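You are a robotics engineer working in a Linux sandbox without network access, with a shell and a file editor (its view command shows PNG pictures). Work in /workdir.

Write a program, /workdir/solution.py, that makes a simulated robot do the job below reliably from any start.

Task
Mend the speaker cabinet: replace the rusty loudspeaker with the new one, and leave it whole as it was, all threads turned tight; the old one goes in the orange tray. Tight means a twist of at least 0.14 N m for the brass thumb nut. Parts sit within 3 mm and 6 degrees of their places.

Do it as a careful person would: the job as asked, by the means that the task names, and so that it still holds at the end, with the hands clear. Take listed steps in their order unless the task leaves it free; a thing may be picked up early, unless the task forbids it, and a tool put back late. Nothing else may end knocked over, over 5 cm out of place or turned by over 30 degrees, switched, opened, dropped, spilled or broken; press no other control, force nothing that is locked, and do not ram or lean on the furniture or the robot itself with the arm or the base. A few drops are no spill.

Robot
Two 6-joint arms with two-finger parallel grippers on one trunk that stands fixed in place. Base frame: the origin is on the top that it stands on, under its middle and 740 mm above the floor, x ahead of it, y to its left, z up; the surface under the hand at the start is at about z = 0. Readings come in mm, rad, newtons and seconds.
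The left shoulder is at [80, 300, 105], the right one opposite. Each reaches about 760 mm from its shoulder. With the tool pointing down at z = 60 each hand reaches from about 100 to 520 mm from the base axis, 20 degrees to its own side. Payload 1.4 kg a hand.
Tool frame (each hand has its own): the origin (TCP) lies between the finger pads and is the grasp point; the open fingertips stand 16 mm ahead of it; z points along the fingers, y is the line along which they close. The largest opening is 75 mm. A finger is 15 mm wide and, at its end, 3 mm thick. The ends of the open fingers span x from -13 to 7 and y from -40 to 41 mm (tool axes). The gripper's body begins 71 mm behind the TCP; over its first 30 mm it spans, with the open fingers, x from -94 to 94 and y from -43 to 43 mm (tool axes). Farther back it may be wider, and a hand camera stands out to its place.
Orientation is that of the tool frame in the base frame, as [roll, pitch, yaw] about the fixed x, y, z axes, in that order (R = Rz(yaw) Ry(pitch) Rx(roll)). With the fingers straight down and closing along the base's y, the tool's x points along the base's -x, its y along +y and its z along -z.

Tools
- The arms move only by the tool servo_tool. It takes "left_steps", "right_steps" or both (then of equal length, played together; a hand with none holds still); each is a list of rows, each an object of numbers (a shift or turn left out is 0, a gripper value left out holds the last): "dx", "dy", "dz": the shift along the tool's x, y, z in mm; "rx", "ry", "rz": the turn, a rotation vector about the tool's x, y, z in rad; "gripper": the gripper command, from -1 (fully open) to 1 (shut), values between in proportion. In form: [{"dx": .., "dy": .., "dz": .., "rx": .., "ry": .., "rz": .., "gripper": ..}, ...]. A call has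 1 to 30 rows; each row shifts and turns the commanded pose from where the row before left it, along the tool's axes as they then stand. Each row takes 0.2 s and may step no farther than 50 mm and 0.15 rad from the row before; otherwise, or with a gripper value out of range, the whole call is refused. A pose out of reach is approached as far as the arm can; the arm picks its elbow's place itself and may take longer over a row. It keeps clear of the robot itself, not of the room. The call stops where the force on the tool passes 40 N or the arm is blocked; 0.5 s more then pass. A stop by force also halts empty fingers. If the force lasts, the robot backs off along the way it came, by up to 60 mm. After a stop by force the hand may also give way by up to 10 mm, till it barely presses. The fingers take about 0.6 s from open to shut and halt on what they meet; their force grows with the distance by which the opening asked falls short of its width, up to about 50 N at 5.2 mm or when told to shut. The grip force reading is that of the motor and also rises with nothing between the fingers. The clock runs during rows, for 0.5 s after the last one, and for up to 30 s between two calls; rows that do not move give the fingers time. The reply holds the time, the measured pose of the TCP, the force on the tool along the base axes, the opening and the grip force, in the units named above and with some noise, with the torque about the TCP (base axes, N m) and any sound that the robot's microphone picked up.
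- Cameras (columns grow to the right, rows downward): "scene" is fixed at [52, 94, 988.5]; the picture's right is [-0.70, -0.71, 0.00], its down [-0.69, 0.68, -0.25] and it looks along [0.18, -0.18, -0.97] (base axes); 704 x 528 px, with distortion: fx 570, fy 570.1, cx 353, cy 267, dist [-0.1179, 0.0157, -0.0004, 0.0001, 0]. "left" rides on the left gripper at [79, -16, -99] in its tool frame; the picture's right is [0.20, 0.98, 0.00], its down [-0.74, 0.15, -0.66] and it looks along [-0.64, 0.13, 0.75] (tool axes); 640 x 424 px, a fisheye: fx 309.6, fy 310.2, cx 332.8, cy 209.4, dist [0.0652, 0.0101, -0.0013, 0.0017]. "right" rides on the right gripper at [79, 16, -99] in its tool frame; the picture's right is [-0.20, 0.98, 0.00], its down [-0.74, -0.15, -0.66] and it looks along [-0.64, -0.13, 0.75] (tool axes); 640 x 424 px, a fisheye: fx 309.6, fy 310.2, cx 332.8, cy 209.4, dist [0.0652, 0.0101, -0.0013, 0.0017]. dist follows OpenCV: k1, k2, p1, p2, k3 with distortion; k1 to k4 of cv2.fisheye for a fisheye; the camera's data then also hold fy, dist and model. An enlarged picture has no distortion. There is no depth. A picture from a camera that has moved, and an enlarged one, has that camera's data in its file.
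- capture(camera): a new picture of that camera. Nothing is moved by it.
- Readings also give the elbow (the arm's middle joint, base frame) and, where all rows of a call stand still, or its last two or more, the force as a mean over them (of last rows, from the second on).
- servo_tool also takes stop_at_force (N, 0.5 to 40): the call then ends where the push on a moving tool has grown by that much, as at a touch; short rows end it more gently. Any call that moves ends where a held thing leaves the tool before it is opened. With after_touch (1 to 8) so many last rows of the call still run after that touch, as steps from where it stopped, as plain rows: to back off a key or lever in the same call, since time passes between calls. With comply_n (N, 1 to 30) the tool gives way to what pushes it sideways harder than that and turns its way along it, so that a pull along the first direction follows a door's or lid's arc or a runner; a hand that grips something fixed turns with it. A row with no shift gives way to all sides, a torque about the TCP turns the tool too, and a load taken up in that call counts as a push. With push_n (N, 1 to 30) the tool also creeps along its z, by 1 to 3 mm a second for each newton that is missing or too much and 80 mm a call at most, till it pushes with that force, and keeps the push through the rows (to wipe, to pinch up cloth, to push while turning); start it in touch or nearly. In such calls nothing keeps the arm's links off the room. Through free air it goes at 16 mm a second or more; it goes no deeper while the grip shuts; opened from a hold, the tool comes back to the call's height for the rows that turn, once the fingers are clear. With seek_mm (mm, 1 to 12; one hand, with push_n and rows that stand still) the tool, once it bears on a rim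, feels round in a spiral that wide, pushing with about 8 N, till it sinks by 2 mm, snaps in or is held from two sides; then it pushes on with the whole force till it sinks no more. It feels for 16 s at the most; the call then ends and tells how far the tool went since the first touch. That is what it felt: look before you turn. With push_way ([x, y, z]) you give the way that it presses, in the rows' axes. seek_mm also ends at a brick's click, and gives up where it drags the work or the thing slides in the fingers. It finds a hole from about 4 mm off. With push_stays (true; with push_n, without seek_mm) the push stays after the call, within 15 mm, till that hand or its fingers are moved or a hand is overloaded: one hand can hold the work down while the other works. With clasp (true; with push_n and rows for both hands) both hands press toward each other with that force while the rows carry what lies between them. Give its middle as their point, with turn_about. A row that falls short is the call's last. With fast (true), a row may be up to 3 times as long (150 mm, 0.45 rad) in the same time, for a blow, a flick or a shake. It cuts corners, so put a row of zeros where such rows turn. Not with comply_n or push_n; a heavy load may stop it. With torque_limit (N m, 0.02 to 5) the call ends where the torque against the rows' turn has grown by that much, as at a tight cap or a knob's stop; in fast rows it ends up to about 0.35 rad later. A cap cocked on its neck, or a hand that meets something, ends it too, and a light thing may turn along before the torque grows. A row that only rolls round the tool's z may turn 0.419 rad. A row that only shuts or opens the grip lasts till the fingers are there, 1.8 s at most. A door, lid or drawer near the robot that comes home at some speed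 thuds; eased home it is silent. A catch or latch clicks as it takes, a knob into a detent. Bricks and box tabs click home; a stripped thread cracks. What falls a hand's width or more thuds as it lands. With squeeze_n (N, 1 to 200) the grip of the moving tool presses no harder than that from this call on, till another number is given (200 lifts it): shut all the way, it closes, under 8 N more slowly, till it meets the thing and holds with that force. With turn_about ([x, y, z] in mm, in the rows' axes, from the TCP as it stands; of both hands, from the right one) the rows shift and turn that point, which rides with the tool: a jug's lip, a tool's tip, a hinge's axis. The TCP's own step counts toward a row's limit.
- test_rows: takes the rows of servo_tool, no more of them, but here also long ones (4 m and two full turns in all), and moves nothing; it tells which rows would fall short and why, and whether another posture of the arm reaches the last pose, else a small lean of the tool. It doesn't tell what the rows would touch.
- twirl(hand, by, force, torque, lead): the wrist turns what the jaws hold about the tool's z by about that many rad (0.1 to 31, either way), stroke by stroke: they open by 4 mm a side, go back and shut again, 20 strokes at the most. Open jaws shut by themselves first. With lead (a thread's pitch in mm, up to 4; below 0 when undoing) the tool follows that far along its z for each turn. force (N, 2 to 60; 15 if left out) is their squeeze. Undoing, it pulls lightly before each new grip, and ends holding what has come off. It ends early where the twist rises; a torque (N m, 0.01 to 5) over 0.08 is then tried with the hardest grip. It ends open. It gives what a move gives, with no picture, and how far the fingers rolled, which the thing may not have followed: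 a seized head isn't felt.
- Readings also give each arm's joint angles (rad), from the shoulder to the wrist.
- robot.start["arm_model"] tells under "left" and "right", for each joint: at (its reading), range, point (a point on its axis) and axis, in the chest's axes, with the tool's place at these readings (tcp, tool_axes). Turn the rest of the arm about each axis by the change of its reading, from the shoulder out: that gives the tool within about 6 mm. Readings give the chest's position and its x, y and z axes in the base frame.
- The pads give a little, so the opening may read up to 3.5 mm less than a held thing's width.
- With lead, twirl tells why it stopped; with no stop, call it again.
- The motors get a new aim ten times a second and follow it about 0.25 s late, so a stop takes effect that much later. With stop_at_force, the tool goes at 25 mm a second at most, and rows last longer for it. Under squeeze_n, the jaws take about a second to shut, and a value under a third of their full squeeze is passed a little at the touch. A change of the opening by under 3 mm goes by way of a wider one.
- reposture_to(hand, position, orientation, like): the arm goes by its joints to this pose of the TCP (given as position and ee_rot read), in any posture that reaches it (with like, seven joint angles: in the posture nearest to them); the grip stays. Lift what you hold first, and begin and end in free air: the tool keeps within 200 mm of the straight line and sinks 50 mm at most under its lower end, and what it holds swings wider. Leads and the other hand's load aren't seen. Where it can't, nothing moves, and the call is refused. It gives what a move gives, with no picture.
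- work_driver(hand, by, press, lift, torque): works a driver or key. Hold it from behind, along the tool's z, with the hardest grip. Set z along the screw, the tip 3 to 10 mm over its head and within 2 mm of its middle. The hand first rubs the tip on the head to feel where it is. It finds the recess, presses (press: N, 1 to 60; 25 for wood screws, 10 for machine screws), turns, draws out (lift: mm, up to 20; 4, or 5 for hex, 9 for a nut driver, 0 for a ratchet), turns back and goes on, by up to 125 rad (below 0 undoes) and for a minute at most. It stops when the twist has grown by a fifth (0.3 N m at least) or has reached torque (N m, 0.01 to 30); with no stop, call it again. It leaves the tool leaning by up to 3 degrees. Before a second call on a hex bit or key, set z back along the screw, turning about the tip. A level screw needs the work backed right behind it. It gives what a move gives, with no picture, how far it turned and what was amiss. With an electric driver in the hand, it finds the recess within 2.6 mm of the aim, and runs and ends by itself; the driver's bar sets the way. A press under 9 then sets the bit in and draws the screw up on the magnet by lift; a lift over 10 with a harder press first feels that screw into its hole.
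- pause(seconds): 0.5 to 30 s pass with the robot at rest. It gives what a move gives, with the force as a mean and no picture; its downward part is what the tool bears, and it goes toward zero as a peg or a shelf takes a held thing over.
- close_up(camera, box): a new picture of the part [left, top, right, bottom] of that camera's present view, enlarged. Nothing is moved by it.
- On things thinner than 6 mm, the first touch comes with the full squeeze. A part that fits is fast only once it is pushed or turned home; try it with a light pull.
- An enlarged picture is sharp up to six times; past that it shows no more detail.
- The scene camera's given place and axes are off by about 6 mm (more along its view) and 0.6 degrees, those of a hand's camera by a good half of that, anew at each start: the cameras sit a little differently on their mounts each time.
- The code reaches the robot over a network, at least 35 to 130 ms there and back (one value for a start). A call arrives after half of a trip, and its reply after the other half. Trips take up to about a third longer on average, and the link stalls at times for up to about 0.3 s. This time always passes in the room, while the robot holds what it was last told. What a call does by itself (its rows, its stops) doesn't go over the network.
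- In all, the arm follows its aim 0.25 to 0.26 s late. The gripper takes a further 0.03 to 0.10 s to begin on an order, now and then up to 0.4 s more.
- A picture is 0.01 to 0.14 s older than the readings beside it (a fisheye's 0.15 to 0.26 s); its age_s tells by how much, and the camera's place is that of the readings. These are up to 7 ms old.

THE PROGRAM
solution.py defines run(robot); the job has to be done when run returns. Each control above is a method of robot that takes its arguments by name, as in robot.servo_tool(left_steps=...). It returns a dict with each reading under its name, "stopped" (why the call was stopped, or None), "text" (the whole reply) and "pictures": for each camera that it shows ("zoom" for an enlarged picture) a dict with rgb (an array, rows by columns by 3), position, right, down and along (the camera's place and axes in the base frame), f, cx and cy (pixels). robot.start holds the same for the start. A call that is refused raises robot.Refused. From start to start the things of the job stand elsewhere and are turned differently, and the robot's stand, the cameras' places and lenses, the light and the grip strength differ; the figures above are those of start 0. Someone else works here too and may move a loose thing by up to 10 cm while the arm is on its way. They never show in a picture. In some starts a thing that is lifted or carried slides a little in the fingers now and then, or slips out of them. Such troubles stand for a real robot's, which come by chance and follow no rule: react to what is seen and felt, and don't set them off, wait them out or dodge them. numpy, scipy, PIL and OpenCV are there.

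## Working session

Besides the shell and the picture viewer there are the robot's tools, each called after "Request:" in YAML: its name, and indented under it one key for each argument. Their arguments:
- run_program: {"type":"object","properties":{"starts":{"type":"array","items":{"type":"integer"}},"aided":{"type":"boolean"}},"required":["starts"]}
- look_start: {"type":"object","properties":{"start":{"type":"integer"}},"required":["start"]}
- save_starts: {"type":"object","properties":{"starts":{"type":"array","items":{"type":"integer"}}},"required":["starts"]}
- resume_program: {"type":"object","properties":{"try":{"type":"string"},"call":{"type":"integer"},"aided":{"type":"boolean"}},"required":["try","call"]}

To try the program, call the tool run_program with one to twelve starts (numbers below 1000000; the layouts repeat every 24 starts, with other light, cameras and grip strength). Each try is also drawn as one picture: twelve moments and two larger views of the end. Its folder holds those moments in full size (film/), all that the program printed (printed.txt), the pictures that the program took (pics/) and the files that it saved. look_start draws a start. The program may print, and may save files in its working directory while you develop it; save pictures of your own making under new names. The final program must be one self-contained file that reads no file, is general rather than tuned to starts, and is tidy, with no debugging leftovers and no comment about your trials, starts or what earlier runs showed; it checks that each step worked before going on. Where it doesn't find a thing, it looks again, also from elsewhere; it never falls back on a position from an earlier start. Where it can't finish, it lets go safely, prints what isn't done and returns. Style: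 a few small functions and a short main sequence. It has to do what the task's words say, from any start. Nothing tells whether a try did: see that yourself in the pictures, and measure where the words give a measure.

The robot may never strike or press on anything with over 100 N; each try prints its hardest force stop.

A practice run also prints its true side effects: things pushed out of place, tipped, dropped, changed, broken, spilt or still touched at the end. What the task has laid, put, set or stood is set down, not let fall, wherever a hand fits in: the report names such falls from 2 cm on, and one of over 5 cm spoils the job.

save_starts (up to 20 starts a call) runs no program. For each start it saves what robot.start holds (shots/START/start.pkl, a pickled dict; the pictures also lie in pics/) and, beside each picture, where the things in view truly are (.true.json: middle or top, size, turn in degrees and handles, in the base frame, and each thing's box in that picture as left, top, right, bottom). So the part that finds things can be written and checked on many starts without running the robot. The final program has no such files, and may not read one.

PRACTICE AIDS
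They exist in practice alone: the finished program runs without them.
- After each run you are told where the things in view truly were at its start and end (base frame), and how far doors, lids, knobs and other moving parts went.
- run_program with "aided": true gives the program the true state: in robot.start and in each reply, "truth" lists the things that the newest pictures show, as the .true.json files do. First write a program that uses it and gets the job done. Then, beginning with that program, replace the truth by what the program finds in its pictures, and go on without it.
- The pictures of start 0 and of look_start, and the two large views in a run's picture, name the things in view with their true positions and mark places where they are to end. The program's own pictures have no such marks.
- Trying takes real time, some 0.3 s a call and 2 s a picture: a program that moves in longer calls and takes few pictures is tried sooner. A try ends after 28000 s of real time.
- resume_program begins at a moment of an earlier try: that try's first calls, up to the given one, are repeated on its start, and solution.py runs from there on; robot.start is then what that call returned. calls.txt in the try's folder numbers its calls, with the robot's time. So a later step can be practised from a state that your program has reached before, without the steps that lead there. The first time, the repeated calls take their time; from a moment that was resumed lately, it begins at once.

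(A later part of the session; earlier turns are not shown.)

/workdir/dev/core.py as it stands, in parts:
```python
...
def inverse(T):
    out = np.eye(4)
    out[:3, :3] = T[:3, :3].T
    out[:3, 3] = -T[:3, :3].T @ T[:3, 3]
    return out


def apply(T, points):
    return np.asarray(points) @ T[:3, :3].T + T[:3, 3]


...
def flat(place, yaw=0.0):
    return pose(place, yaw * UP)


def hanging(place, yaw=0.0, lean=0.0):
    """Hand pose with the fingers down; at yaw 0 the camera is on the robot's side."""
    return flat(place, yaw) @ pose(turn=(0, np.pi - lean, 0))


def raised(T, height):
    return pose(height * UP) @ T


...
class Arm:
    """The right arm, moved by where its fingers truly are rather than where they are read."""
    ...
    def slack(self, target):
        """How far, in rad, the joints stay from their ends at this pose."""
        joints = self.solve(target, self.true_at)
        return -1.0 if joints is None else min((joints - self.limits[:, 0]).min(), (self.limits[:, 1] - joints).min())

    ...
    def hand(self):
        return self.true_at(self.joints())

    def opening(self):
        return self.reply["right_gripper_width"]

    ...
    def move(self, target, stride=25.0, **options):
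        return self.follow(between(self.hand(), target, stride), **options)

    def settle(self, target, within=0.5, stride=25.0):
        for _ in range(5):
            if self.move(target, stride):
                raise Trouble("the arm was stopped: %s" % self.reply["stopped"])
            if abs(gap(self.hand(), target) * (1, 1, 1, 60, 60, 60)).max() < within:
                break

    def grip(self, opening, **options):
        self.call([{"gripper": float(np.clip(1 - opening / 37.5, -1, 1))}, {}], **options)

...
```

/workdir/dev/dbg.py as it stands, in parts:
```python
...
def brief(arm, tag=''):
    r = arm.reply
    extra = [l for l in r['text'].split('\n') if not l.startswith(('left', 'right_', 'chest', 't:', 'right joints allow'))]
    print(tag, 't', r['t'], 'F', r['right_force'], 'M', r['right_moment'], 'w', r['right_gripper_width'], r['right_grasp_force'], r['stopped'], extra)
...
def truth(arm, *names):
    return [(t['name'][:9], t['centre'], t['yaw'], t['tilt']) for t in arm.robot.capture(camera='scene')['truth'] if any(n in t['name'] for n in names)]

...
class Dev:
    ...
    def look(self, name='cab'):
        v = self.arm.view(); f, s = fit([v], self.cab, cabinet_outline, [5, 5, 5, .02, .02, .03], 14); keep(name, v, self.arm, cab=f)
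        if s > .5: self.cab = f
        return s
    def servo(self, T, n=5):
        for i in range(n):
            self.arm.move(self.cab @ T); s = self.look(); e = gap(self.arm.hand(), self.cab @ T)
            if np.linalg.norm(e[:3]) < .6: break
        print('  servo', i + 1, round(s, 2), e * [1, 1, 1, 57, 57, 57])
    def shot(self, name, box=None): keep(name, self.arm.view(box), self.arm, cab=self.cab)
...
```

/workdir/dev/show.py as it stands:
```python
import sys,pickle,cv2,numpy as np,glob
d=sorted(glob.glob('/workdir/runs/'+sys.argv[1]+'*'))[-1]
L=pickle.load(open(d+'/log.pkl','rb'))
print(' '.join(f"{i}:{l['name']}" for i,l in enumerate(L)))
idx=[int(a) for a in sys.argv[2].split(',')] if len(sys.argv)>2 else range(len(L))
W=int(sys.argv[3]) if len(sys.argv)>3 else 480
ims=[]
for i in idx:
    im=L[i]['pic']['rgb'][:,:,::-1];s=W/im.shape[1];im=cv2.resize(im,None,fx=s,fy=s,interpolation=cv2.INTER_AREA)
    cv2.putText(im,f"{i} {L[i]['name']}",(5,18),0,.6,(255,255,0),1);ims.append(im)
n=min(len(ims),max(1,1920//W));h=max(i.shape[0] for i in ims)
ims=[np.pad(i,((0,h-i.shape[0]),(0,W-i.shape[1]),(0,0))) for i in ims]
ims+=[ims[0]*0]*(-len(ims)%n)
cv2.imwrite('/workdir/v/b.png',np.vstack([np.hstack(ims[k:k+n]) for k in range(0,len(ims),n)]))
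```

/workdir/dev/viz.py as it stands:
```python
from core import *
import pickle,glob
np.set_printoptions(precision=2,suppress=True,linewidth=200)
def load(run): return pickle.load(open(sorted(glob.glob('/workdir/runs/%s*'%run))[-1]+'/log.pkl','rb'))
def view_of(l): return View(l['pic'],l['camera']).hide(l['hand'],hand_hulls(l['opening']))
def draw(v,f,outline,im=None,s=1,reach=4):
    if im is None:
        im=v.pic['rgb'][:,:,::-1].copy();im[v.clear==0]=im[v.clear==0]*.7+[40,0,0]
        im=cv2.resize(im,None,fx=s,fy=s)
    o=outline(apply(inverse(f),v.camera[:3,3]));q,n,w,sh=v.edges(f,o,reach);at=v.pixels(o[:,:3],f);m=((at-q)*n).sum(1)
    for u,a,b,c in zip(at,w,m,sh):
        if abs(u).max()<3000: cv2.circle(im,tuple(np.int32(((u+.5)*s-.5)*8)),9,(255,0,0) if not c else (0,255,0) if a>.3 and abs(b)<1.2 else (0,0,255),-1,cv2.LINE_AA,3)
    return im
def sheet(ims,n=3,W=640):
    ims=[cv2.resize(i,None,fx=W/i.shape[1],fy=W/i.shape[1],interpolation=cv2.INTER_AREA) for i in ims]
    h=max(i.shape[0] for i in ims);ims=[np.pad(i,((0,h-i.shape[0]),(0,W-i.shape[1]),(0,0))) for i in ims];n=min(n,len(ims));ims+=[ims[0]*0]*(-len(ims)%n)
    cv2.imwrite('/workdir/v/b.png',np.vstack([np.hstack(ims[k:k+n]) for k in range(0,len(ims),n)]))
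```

```bash
cd /workdir/dev; cat > r1.py <<'E'
from viz import *
import json
class R: pass
def load_start(s):
    r=R(); r.start=pickle.load(open(f'/workdir/shots/{s}/start.pkl','rb'))
    T={}
    for f in glob.glob(f'/workdir/shots/{s}/pics/*.true.json'):
        for x in json.load(open(f))['things']: T.setdefault(x['name'],x)
    return r,T
if __name__=='__main__':
    r,T=load_start(0); arm=Arm(r); print(arm.limits, arm.pivots)
    for lean in (0,.1,.2,.3,.45):
        out=[]
        for z in (20,45,70,90,110,130,160):
            rr=[q for q in range(60,620,4) if arm.slack(hanging((60+q,-300,z),0,lean))>0.03]
            out.append((z,min(rr),max(rr)) if rr else None)
        print(lean,out)
    for s in range(24):
        r,T=load_start(s); arm=Arm(r)
        c=T['speaker cabinet']; cab=flat((*c['centre'][:2],0),np.radians(c['yaw'])); line_=f"{s} j1 {arm.pivots[0,:2]} cab {c['centre'][:2]} {c['yaw']} "
        for x in (-60,60):
            p=apply(cab,(x,0,0)); o=p[:2]-arm.pivots[0,:2]; b=np.arctan2(o[1],o[0]); line_+=f"| r {np.hypot(*o):.0f} "
            for z in (76,93):
                ok=[a for a in np.arange(-2,2.01,.1) if arm.slack(hanging((*p[:2],z),b+a))>0.02]
                line_+=f"{min(ok):.1f}..{max(ok):.1f} " if ok else 'none '
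        t=T.get('orange tray',{}).get('top'); n=T.get('new loudspeaker',{}).get('centre')
        print(line_,'tray',t,'new',n)
E
python3 r1.py; python3 show.py 012 2,6,7,11,12,13,15,17,20,23,27,28,31 480
```

```text
[[-2.58  3.02]
 [-1.54  2.06]
 [ 0.03  3.05]
 [-1.54  1.54]
 [ 0.03  3.11]
 [-2.06  2.06]] [[  59.9 -299.7   64.2]
 [  79.9 -299.6  105.1]
 [ 190.8 -299.2  344.7]
 [ 441.6 -298.3  371.6]
 [ 481.3 -298.2  297.7]
 [ 441.9 -298.1  262.3]]
0 [(20, 60, 460), (45, 60, 448), (70, 60, 432), (90, 60, 416), (110, 60, 392), (130, 84, 368), (160, 144, 304)]
0.1 [(20, 60, 488), (45, 60, 480), (70, 60, 464), (90, 60, 452), (110, 60, 436), (130, 72, 412), (160, 116, 372)]
0.2 [(20, 60, 512), (45, 60, 504), (70, 60, 496), (90, 60, 484), (110, 60, 468), (130, 64, 452), (160, 96, 420)]
0.3 [(20, 60, 540), (45, 60, 528), (70, 60, 520), (90, 60, 512), (110, 60, 500), (130, 60, 488), (160, 84, 464)]
0.45 [(20, 60, 576), (45, 60, 568), (70, 60, 560), (90, 60, 548), (110, 60, 540), (130, 60, 528), (160, 68, 508)]
0 j1 [  59.9 -299.7] cab [289.0, -101.0] -78.0 | r 336 -2.0..2.0 -2.0..2.0 | r 279 -2.0..2.0 -2.0..2.0  tray [285.0, 97.0, 4.0] new [229.0, -344.0, 19.0]
1 j1 [  60.1 -300. ] cab [323.0, -352.0] -87.0 | r 260 -2.0..2.0 -2.0..2.0 | r 289 -2.0..2.0 -2.0..2.0  tray [285.0, -153.0, 4.0] new [402.0, -574.0, 19.0]
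2 j1 [  60. -300.] cab [234.0, -351.0] -97.0 | r 182 -2.0..2.0 -2.0..2.0 | r 200 -2.0..2.0 -2.0..2.0  tray [235.0, -153.0, 4.0] new [207.0, -583.0, 19.0]
3 j1 [  60.  -299.9] cab [246.0, -111.0] -86.0 | r 308 -2.0..2.0 -2.0..2.0 | r 230 -2.0..2.0 -2.0..2.0  tray [285.0, 97.0, 4.0] new [250.0, -330.0, 19.0]
4 j1 [  60.1 -300. ] cab [410.0, -122.0] -91.0 | r 424 -2.0..2.0 -2.0..2.0 | r 368 -2.0..2.0 -2.0..2.0  tray [285.0, 97.0, 4.0] new [166.0, -204.0, 19.0]
5 j1 [  59.8 -299.9] cab [364.0, -401.0] -77.0 | r 294 -2.0..2.0 -2.0..2.0 | r 356 -2.0..2.0 -2.0..2.0  tray [235.0, -153.0, 4.0] new [145.0, -564.0, 19.0]
6 j1 [  59.9 -300.1] cab [234.0, -111.0] -81.0 | r 298 -2.0..2.0 -2.0..2.0 | r 225 -2.0..2.0 -2.0..2.0  tray [285.0, 97.0, 4.0] new [340.0, -340.0, 19.0]
7 j1 [  60. -300.] cab [253.0, -363.0] -77.0 | r 180 -2.0..2.0 -2.0..2.0 | r 240 -2.0..2.0 -2.0..2.0  tray [235.0, -153.0, 4.0] new [193.0, -569.0, 19.0]
8 j1 [  59.9 -300. ] cab [386.0, -307.0] -97.0 | r 338 -2.0..2.0 -2.0..2.0 | r 326 -2.0..2.0 -2.0..2.0  tray [285.0, -103.0, 4.0] new [150.0, -505.0, 19.0]
9 j1 [  60.  -300.1] cab [306.0, -363.0] -81.0 | r 237 -2.0..2.0 -2.0..2.0 | r 283 -2.0..2.0 -2.0..2.0  tray [285.0, -153.0, 4.0] new [330.0, -579.0, 19.0]
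10 j1 [  60. -300.] cab [320.0, -362.0] -91.0 | r 261 -2.0..2.0 -2.0..2.0 | r 286 -2.0..2.0 -2.0..2.0  tray [285.0, -153.0, 4.0] new [220.0, -574.0, 19.0]
11 j1 [  59.9 -300. ] cab [367.0, -338.0] -101.0 | r 319 -2.0..2.0 -2.0..2.0 | r 311 -2.0..2.0 -2.0..2.0  tray [285.0, -103.0, 4.0] new [183.0, -535.0, 19.0]
12 j1 [  59.9 -299.9] cab [280.0, -359.0] -91.0 | r 221 -2.0..2.0 -2.0..2.0 | r 249 -2.0..2.0 -2.0..2.0  tray [285.0, -153.0, 4.0] new [281.0, -553.0, 19.0]
13 j1 [  60.  -299.9] cab [310.0, -299.0] -93.0 | r 260 -2.0..2.0 -2.0..2.0 | r 254 -2.0..2.0 -2.0..2.0  tray [285.0, -103.0, 4.0] new [284.0, -514.0, 19.0]
14 j1 [  60.1 -300. ] cab [242.0, -102.0] -86.0 | r 313 -2.0..2.0 -2.0..2.0 | r 232 -2.0..2.0 -2.0..2.0  tray [285.0, 97.0, 4.0] new [276.0, -350.0, 19.0]
15 j1 [  60. -300.] cab [254.0, -156.0] -116.0 | r 296 -2.0..2.0 -2.0..2.0 | r 190 -2.0..2.0 -2.0..2.0  tray [285.0, 97.0, 4.0] new [238.0, -372.0, 19.0]
16 j1 [  60.  -299.9] cab [211.0, -116.0] -76.0 | r 278 -2.0..2.0 -2.0..2.0 | r 208 -2.0..2.0 -2.0..2.0  tray [285.0, 97.0, 4.0] new [364.0, -330.0, 19.0]
17 j1 [  60.1 -300. ] cab [315.0, -316.0] -83.0 | r 251 -2.0..2.0 -2.0..2.0 | r 273 -2.0..2.0 -2.0..2.0  tray [235.0, -103.0, 4.0] new [234.0, -508.0, 19.0]
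18 j1 [  59.9 -300.2] cab [346.0, -202.0] -102.0 | r 337 -2.0..2.0 -2.0..2.0 | r 276 -2.0..2.0 -2.0..2.0  tray [285.0, -3.0, 4.0] new [201.0, -398.0, 19.0]
19 j1 [  60.  -300.2] cab [273.0, -292.0] -93.0 | r 227 -2.0..2.0 -2.0..2.0 | r 216 -2.0..2.0 -2.0..2.0  tray [285.0, -103.0, 4.0] new [152.0, -484.0, 19.0]
20 j1 [  59.9 -300.1] cab [331.0, -190.0] -89.0 | r 319 -2.0..2.0 -2.0..2.0 | r 277 -2.0..2.0 -2.0..2.0  tray [285.0, -3.0, 4.0] new [178.0, -434.0, 19.0]
21 j1 [  60.  -300.2] cab [303.0, -98.0] -86.0 | r 355 -2.0..2.0 -2.0..2.0 | r 285 -2.0..2.0 -2.0..2.0  tray [285.0, 97.0, 4.0] new [373.0, -330.0, 19.0]
22 j1 [  59.9 -300.1] cab [265.0, -356.0] -103.0 | r 219 -2.0..2.0 -2.0..2.0 | r 223 -2.0..2.0 -2.0..2.0  tray [285.0, -103.0, 4.0] new [176.0, -551.0, 19.0]
23 j1 [  60.  -300.1] cab [314.0, -97.0] -84.0 | r 361 -2.0..2.0 -2.0..2.0 | r 297 -2.0..2.0 -2.0..2.0  tray [285.0, 97.0, 4.0] new [269.0, -332.0, 19.0]
0:cab 1:cab 2:barz 3:cab 4:cab 5:cab 6:bargrip 7:bargripz 8:barup 9:barup 10:barup 11:barupz 12:barupz1 13:barupz2 14:barup 15:above 16:down 17:up 18:up2 19:rusty 20:rustyz 21:cab 22:cab 23:rustyz 24:cab 25:cab 26:rgrip 27:rgripz 28:rup 29:rup 30:rupzTraceback (most recent call last):
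  File "/workdir/dev/show.py", line 9, in <module>
    im=L[i]['pic']['rgb'][:,:,::-1];s=W/im.shape[1];im=cv2.resize(im,None,fx=s,fy=s,interpolation=cv2.INTER_AREA)
       ~^^^
IndexError: list index out of range
```

```bash
cd /workdir/dev; python3 show.py 012 2,7,11,12,13,17,23,27,30 560 >/dev/null
```

```text
(no output)
```

View /workdir/v/b.png

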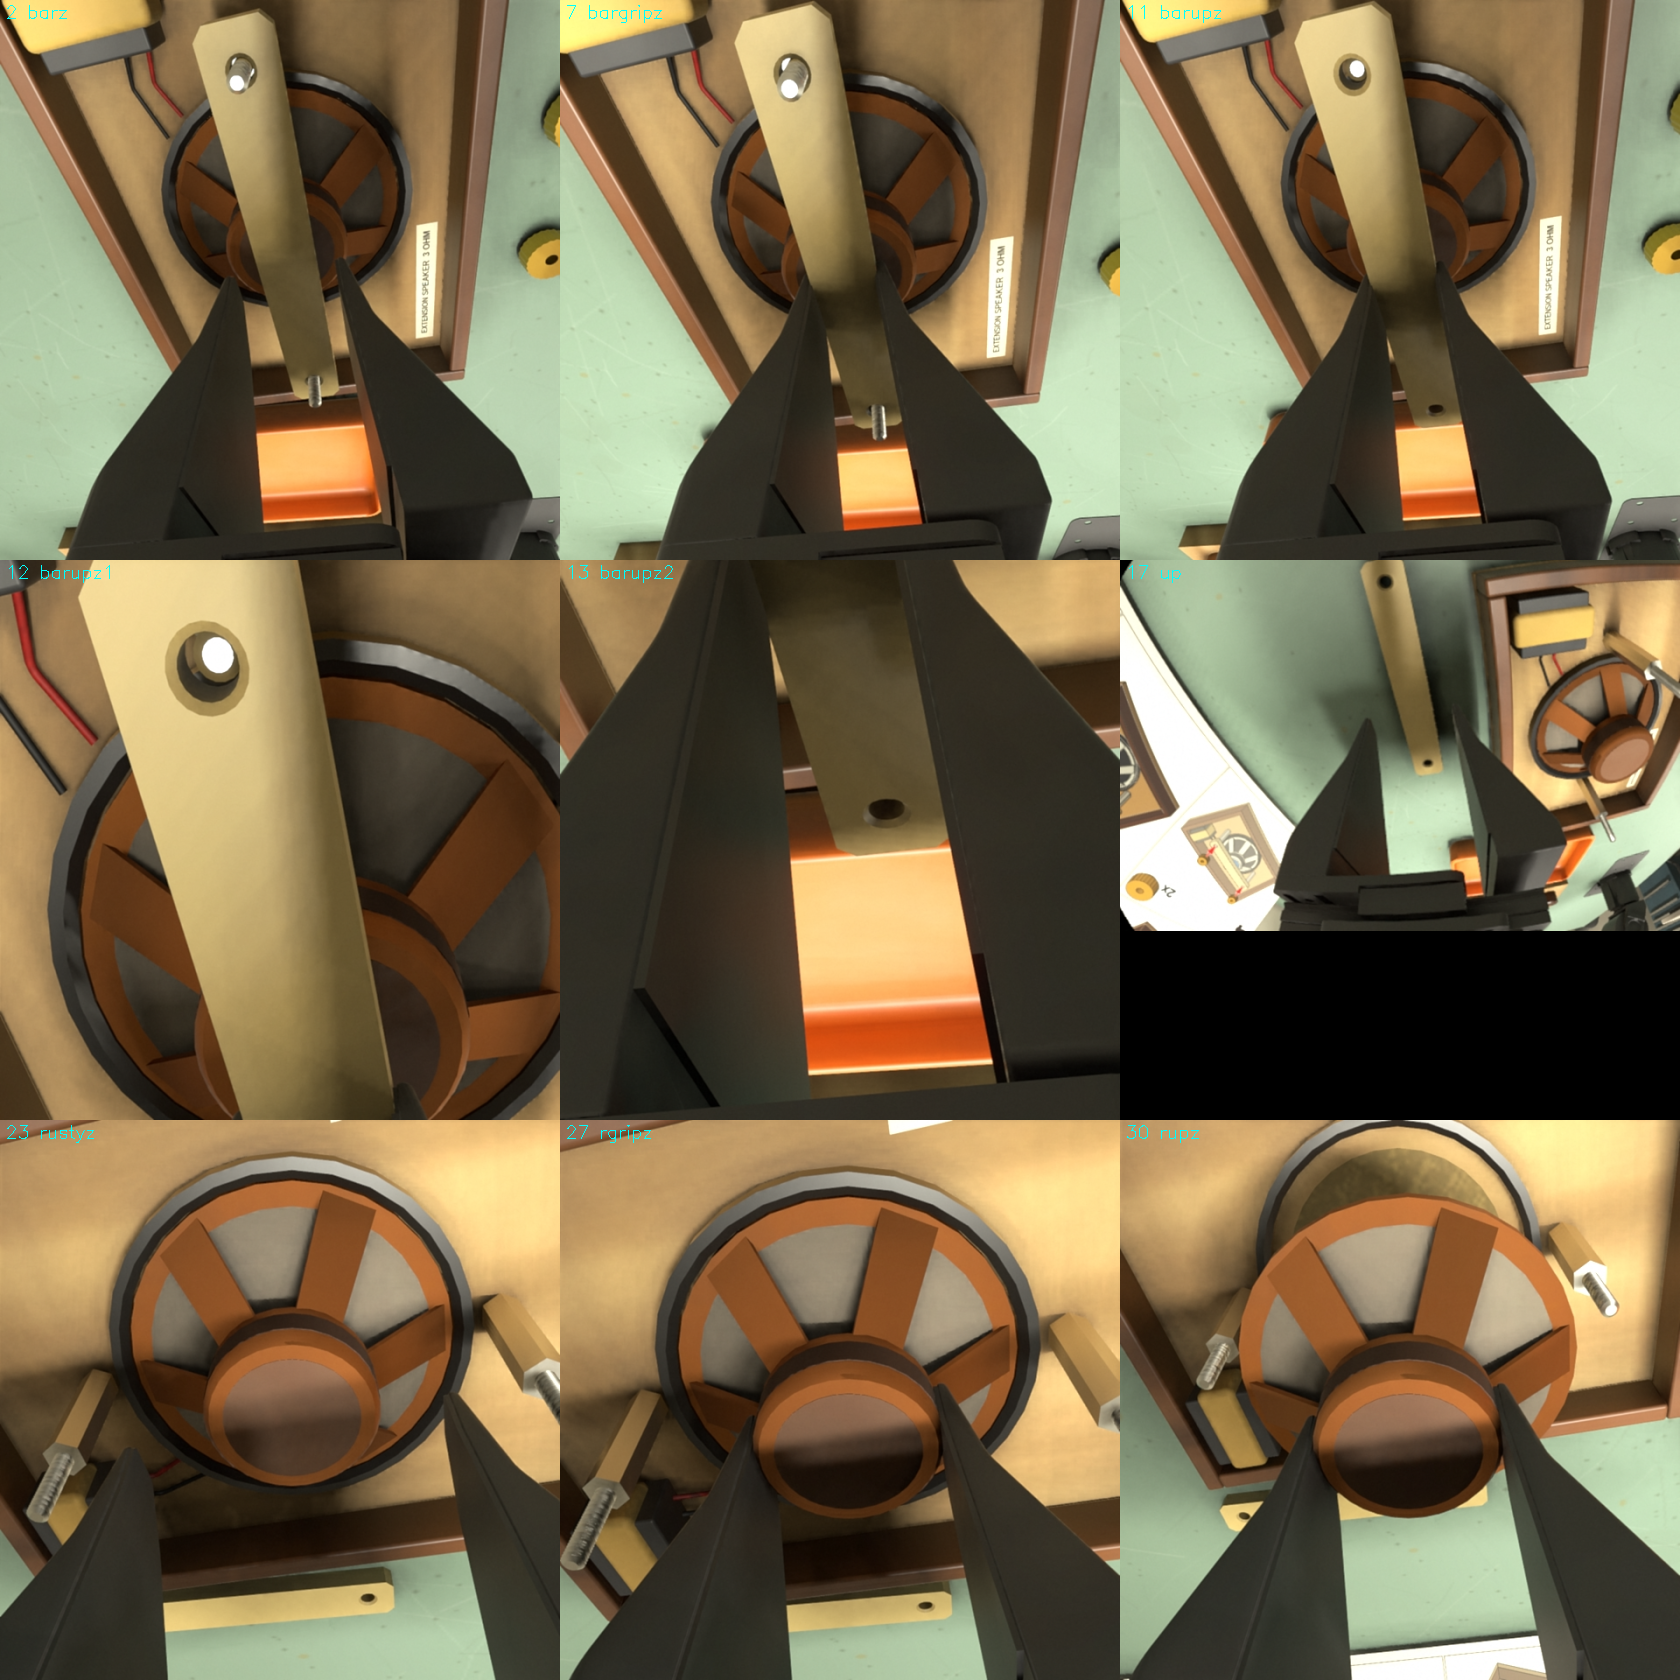

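```bash
cd /workdir/dev; tail -32 ../runs/012_start3/calls.txt | head -32 | tr '\n' ';'; cat > e5.py <<'E'
def run(robot):
    d = Dev(robot, '012'); arm = d.arm
    Z = [190, 40, 470, 320]
    def down(T, opening):
        arm.move(raised(T, 12)); arm.settle(raised(T, 6)); d.shot('above')
        for dz in (3, 0, -2, -4):
            arm.move(raised(arm.hand(), -3 if dz > -1 else -2), 2); print('   z', arm.hand()[2, 3] - T[2, 3], arm.reply['right_force'])
        arm.move(raised(arm.hand(), 1))
        arm.grip(opening); d.shot('down'); arm.move(raised(arm.hand(), 35)); d.shot('up')
    arm.grip(70)
    d.servo(hanging((0, 0, 75), np.pi / 2 + .5, .2), 2); d.servo(hanging((0, 0, 49), np.pi / 2 + .5, .2), 2)
    arm.grip(0, squeeze_n=40); brief(arm, 'rusty'); d.look('rgrip'); d.shot('rgripz', Z)
    arm.move(raised(arm.hand(), 12), 3); arm.move(raised(arm.hand(), 55)); d.look('rup'); d.shot('rupz', Z)
    arm.move(hanging((275, 92, 115), 1.0, .2)); d.shot('tray')
    down(hanging((275, 92, 42), 1.0, .2), 70)
    print(truth(arm, 'rusty', 'cab', 'tray'))
    arm.move(hanging((275, 92, 120), 1.0, .2))
    arm.move(d.cab @ hanging((0, 0, 120), np.pi / 2)); d.look('empty'); d.shot('emptyz', [220, 20, 440, 240])
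    arm.move(hanging((250, -330, 120), 0, .2)); d.shot('new'); d.shot('newz', [230, 30, 430, 230]); arm.move(hanging((250, -330, 70), 0, .2)); d.shot('new'); d.shot('newz', [200, 20, 460, 280])
    arm.settle(hanging((250, -330, 38), 0, .2)); d.shot('new'); d.shot('newz', Z)
    arm.grip(0, squeeze_n=40); brief(arm, 'new'); d.shot('ngripz', Z); print(truth(arm, 'new'))
    arm.move(raised(arm.hand(), 77)); d.shot('nupz', Z)
    arm.move(d.cab @ hanging((0, 0, 115), np.pi / 2, .2)); d.servo(hanging((0, 0, 100), np.pi / 2, .2), 1); d.servo(hanging((0, 0, 62), np.pi / 2, .2), 3); d.shot('nseatz', Z)
    for i in range(5):
        arm.move(raised(arm.hand(), -3.5), 2); d.look(); print('   z', (inverse(d.cab) @ arm.hand())[:3, 3], arm.reply['right_force'])
    d.shot('nseatz', Z); arm.grip(70); d.shot('nseatz', Z); arm.move(raised(arm.hand(), 60)); d.look(); d.shot('nseatz', [220, 20, 440, 240])
    print(truth(arm, 'new', 'cab'))
E
./mk core.py dbg.py e5.py
```

```text
352 466.7 s servo_tool;353 467.5 s servo_tool;354 468.4 s servo_tool;355 469.2 s servo_tool;356 470.4 s servo_tool;357 470.6 s capture;358 471.6 s servo_tool;359 471.7 s capture;360 472.8 s servo_tool;361 472.9 s capture;362 473.1 s capture;363 474.3 s servo_tool;364 477.4 s servo_tool;365 477.5 s capture;366 477.7 s close_up;367 478.8 s servo_tool;368 478.9 s capture;369 479.8 s servo_tool;370 479.9 s capture;371 480.1 s close_up;372 481.0 s servo_tool;373 481.1 s capture;374 482.0 s servo_tool;375 482.1 s capture;376 484.0 s servo_tool;377 484.1 s capture;378 484.3 s close_up;379 485.8 s servo_tool;380 485.9 s capture;381 487.2 s servo_tool;382 487.3 s capture;383 487.5 s close_up;
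```

Request:
resume_program:
  try: "runs/012_start3"
  call: 366
  aided: true

```text
start 3: the program crashed; ended at 504 s after 33 calls; force stops 0; side effects: none; picture: runs/013_start3/film.png
truly, at the start (base frame, mm): speaker cabinet middle [246.0, -111.0, 36.0], turned -86.0 degrees; new loudspeaker middle [250.0, -330.0, 19.0], turned 177.0 degrees; clamp bar middle [246.0, -111.0, 53.0], turned -86.0 degrees; brass thumb nut middle [242.0, -51.0, 64.0], turned -86.0 degrees; brass thumb nut middle [250.0, -171.0, 64.0], turned -86.0 degrees; rusty loudspeaker middle [246.0, -111.0, 30.0], turned -86.0 degrees; orange tray top [285.0, 97.0, 4.0], turned -90.0 degrees; purple coil middle [412.0, 300.0, 36.0], turned -80.0 degrees; fuse plug middle [348.0, 300.0, 23.0], turned -90.0 degrees; green coil middle [476.0, 300.0, 36.0], turned -65.0 degrees; black fluted knob middle [412.0, 230.0, 30.0], turned -90.0 degrees; voltage plug middle [348.0, 230.0, 23.0], turned -90.0 degrees; yellow coil middle [476.0, 230.0, 36.0], turned -110.0 degrees; coil block middle [350.0, 265.0, 10.0], turned -90.0 degrees; dial bulb middle [284.0, 300.0, 27.0], turned -90.0 degrees; dial bulb middle [284.0, 230.0, 27.0], turned -90.0 degrees
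truly, at the end (base frame, mm): speaker cabinet middle [247.0, -111.0, 36.0], turned -87.0 degrees; new loudspeaker middle [250.0, -330.0, 19.0], turned 177.0 degrees; clamp bar middle [369.0, -154.0, 5.0], turned -90.0 degrees; brass thumb nut middle [128.0, -68.0, 7.0], turned -20.0 degrees; brass thumb nut middle [132.0, -130.0, 7.0], turned 22.0 degrees; rusty loudspeaker middle [246.0, -110.0, 30.0], turned -90.0 degrees; orange tray top [285.0, 97.0, 4.0], turned -90.0 degrees; orange tray middle [285.0, 97.0, 13.0], turned -90.0 degrees; purple coil middle [412.0, 300.0, 36.0], turned -80.0 degrees; fuse plug middle [348.0, 300.0, 23.0], turned -90.0 degrees; green coil middle [476.0, 300.0, 36.0], turned -65.0 degrees; black fluted knob middle [412.0, 230.0, 30.0], turned -90.0 degrees; voltage plug middle [348.0, 230.0, 23.0], turned -90.0 degrees; yellow coil middle [476.0, 230.0, 36.0], turned -110.0 degrees; coil block middle [350.0, 265.0, 10.0], turned -90.0 degrees; dial bulb middle [284.0, 230.0, 27.0], turned -90.0 degrees
  servo 2 0.86 [ 0.12 -0.29  0.58  0.12  0.19 -0.  ]
  servo 2 0.82 [ 0.57 -1.05 -0.32 -0.24 -0.05 -0.42]
rusty t 486.6 F [0.9, 0.6, 1.9] M [-0.17, -0.01, 0.0] w 43.2 35.6 None []
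   z 3.601403408927439 [3.4, 4.4, 0.8]
   z 2.5240066999985515 [0.7, 2.0, 0.7]
   z 1.3391836477528827 [2.1, 4.1, 1.3]
   z -2.59187148486005 [1.9, 2.0, 0.9]
Traceback (most recent call last):
  File "solution.py", line 455, in run
    print(truth(arm, 'rusty', 'cab', 'tray'))
          ~~~~~^^^^^^^^^^^^^^^^^^^^^^^^^^^^^
  File "solution.py", line 404, in truth
    return [(t['name'][:9], t['centre'], t['yaw'], t['tilt']) for t in arm.robot.capture(camera='scene')['truth'] if any(n in t['name'] for n in names)]
                            ~^^^^^^^^^^
KeyError: 'centre'
```

```bash
cd /workdir/dev; python3 show.py 013 4,5,6,7,8,9 560; python3 - <<'E'
from viz import *
for l in load('013'): print(l['name'],l['t'],l['opening'],l['hand'][:3,3])
E
tail -33 ../runs/013_start3/calls.txt | tr '\n' ';'
```

```text
0:cab 1:cab 2:cab 3:cab 4:rgrip 5:rgripz 6:rup 7:rupz 8:tray 9:above 10:down 11:up
cab 481.3 70.2 [ 246.25 -112.43   74.58]
cab 482.4 70.2 [ 247.58 -110.49   74.49]
cab 483.6 70.2 [ 247.31 -110.09   50.47]
cab 484.6 70.2 [ 247.86 -110.32   49.05]
rgrip 486.6 43.2 [ 247.65 -110.4    48.25]
rgripz 486.6 43.2 [ 247.65 -110.4    48.25]
rup 490.5 1.6 [ 250.03 -109.62  115.16]
rupz 490.5 1.6 [ 250.03 -109.62  115.16]
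tray 493.3 0.0 [275.29  92.47 115.24]
above 496.3 0.0 [274.86  91.83  47.79]
down 502.5 69.7 [273.88  93.7   41.76]
up 503.7 69.7 [273.4   93.31  76.39]
367 478.9 s pause;368 479.9 s servo_tool;369 481.3 s servo_tool;370 481.5 s capture;371 482.4 s servo_tool;372 482.5 s capture;373 483.6 s servo_tool;374 483.7 s capture;375 484.6 s servo_tool;376 484.7 s capture;377 486.6 s servo_tool;378 486.7 s capture;379 486.9 s close_up;380 488.3 s servo_tool;381 490.5 s servo_tool;382 490.6 s capture;383 490.8 s close_up;384 493.3 s servo_tool;385 493.4 s capture;386 494.7 s servo_tool;387 495.5 s servo_tool;388 496.3 s servo_tool;389 496.5 s capture;390 497.5 s servo_tool;391 498.6 s servo_tool;392 499.4 s servo_tool;393 500.2 s servo_tool;394 501.1 s servo_tool;395 502.5 s servo_tool;396 502.6 s capture;397 503.7 s servo_tool;398 503.8 s capture;399 504.0 s capture;
```

View /workdir/v/b.png

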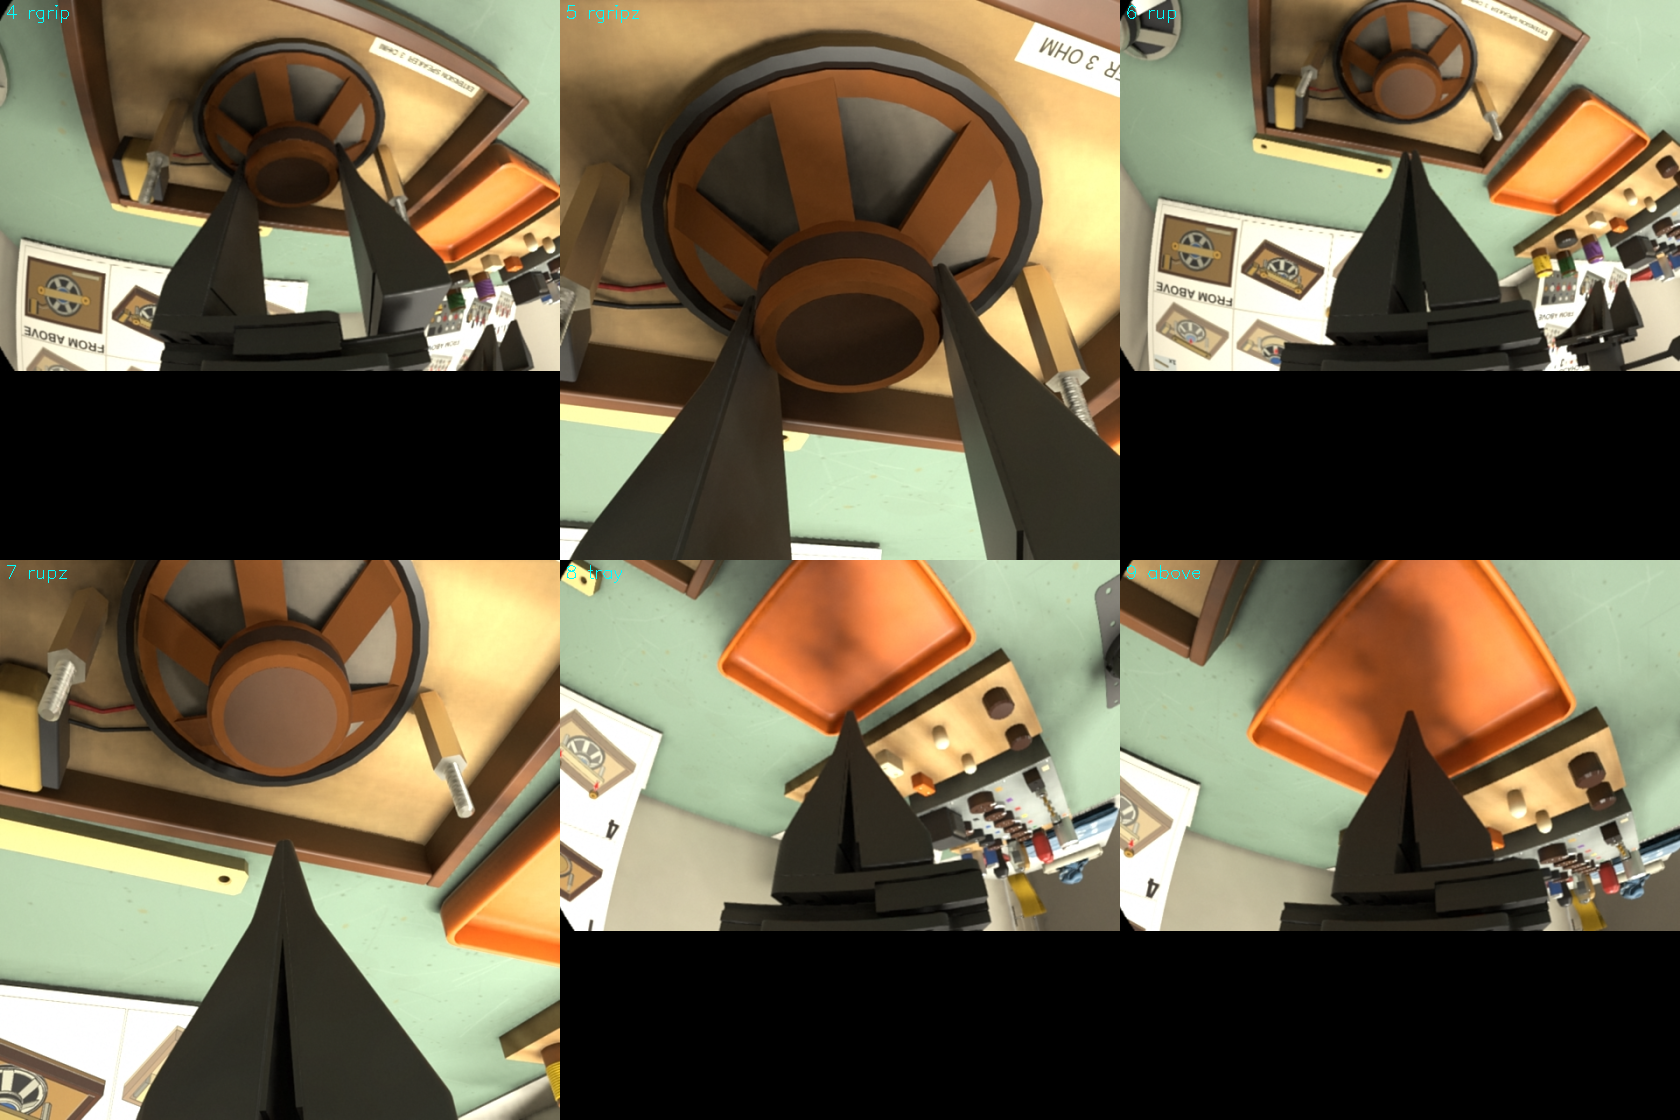

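```bash
cd /workdir/dev; sed -i "s/(t\['name'\]\[:9\], t\['centre'\], t\['yaw'\], t\['tilt'\])/(t['name'][:9], t.get('centre'), t['yaw'], t.get('tilt'))/" dbg.py
python3 - <<'E'
s=open('e5.py').read()
a=s.index("    arm.grip(70)\n"); b=s.index("    arm.move(hanging((275, 92, 115)")
s=s[:a]+'''    for attempt in range(3):
        arm.grip(70)
        d.servo(hanging((0, 0, 75), np.pi / 2 + .5, .2), 2); d.servo(hanging((0, 0, 49), np.pi / 2 + .5, .2), 2)
        arm.grip(0, squeeze_n=40); brief(arm, 'rusty'); d.look('rgrip'); d.shot('rgripz', Z)
        arm.move(raised(arm.hand(), 12), 3); brief(arm, 'up12'); d.shot('up12', Z); arm.move(raised(arm.hand(), 55)); brief(arm, 'up67'); d.look('rup'); d.shot('rupz', Z)
        if arm.opening() > 35: break
'''+s[b:]
open('e5.py','w').write(s)
E
./mk core.py dbg.py e5.py
```

```text
(no output)
```

Request:
resume_program:
  try: "runs/012_start3"
  call: 366
  aided: true

```text
start 3: the program ran to its end; ended at 540 s after 86 calls; force stops 0; side effects: none; picture: runs/014_start3/film.png
truly, at the start (base frame, mm): speaker cabinet middle [246.0, -111.0, 36.0], turned -86.0 degrees; new loudspeaker middle [250.0, -330.0, 19.0], turned 177.0 degrees; clamp bar middle [246.0, -111.0, 53.0], turned -86.0 degrees; brass thumb nut middle [242.0, -51.0, 64.0], turned -86.0 degrees; brass thumb nut middle [250.0, -171.0, 64.0], turned -86.0 degrees; rusty loudspeaker middle [246.0, -111.0, 30.0], turned -86.0 degrees; orange tray top [285.0, 97.0, 4.0], turned -90.0 degrees; purple coil middle [412.0, 300.0, 36.0], turned -80.0 degrees; fuse plug middle [348.0, 300.0, 23.0], turned -90.0 degrees; green coil middle [476.0, 300.0, 36.0], turned -65.0 degrees; black fluted knob middle [412.0, 230.0, 30.0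], turned -90.0 degrees; voltage plug middle [348.0, 230.0, 23.0], turned -90.0 degrees; yellow coil middle [476.0, 230.0, 36.0], turned -110.0 degrees; coil block middle [350.0, 265.0, 10.0], turned -90.0 degrees; dial bulb middle [284.0, 300.0, 27.0], turned -90.0 degrees; dial bulb middle [284.0, 230.0, 27.0], turned -90.0 degrees
truly, at the end (base frame, mm): speaker cabinet middle [247.0, -111.0, 36.0], turned -87.0 degrees; new loudspeaker middle [246.0, -392.0, 19.0], turned 177.0 degrees; clamp bar middle [369.0, -154.0, 5.0], turned -90.0 degrees; brass thumb nut middle [128.0, -68.0, 7.0], turned -20.0 degrees; brass thumb nut middle [132.0, -130.0, 7.0], turned 22.0 degrees; rusty loudspeaker middle [274.0, 90.0, 23.0], turned -64.0 degrees; orange tray top [285.0, 97.0, 4.0], turned -90.0 degrees; purple coil middle [412.0, 300.0, 36.0], turned -80.0 degrees; fuse plug middle [348.0, 300.0, 23.0], turned -90.0 degrees; green coil middle [476.0, 300.0, 36.0], turned -65.0 degrees; black fluted knob middle [412.0, 230.0, 30.0], turned -90.0 degrees; voltage plug middle [348.0, 230.0, 23.0], turned -90.0 degrees; yellow coil middle [476.0, 230.0, 36.0], turned -110.0 degrees; coil block middle [350.0, 265.0, 10.0], turned -90.0 degrees; dial bulb middle [284.0, 300.0, 27.0], turned -90.0 degrees; dial bulb middle [284.0, 230.0, 27.0], turned -90.0 degrees
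  servo 2 0.83 [ 0.14  0.87  1.27  0.01  0.19 -0.49]
  servo 2 0.8 [ 0.24 -0.59  1.11 -0.08  0.01 -0.19]
rusty t 486.4 F [0.6, -0.3, 2.8] M [-0.1, 0.14, 0.07] w 43.2 34.6 None []
up12 t 488.1 F [-1.1, 0.4, -3.6] M [-0.01, 0.02, 0.01] w 43.2 35.6 None []
up67 t 489.5 F [-2.8, -1.0, -4.5] M [0.01, -0.04, -0.03] w 43.2 34.8 None []
   z 2.873443730943464 [0.7, 0.9, -1.2]
   z 1.4792495973184003 [2.8, 3.4, 4.0]
   z 0.3689270517136123 [0.6, 0.8, 6.0]
   z 0.36810443390694303 [1.8, 2.8, 7.7]
[('speaker c', [247.0, -111.0, 36.0], -87.0, 0), ('rusty lou', [274.0, 90.0, 23.0], -64.0, 0), ('orange tr', None, -90.0, None), ('orange tr', [285.0, 97.0, 13.0], -90.0, 0)]
new t 521.4 F [-1.5, 1.6, 0.2] M [-0.03, 0.01, -0.02] w 0.0 0.0 None []
[('new louds', [246.0, -392.0, 19.0], 177.0, 0)]
  servo 1 0.94 [ 1.49  0.19 -2.84 -0.06 -0.37 -0.08]
  servo 3 0.93 [-1.46 -0.09  1.01  0.28 -0.06  0.05]
   z [ 0.27  1.12 58.59] [0.4, -0.3, 1.1]
   z [-0.11  1.55 55.87] [1.4, -0.4, 0.6]
   z [-0.52  2.07 52.3 ] [-0.1, -0.1, 0.6]
   z [ 0.33  1.02 49.16] [0.2, -0.2, 1.0]
   z [-0.32  1.78 46.36] [-0.8, 0.3, 1.1]
[('speaker c', [247.0, -111.0, 36.0], -87.0, 0), ('new louds', [246.0, -392.0, 19.0], 177.0, 0)]
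```

```bash
cd /workdir/dev; python3 show.py 014 9,11,12,13,14,15,16,17,19 560
```

```text
0:cab 1:cab 2:cab 3:cab 4:rgrip 5:rgripz 6:up12 7:rup 8:rupz 9:tray 10:above 11:down 12:up 13:empty 14:emptyz 15:new 16:newz 17:new 18:newz 19:new 20:newz 21:ngripz 22:nupz 23:cab 24:cab 25:cab 26:cab 27:nseatz 28:cab 29:cab 30:cab 31:cab 32:cab 33:nseatz 34:nseatz 35:cab 36:nseatz
```

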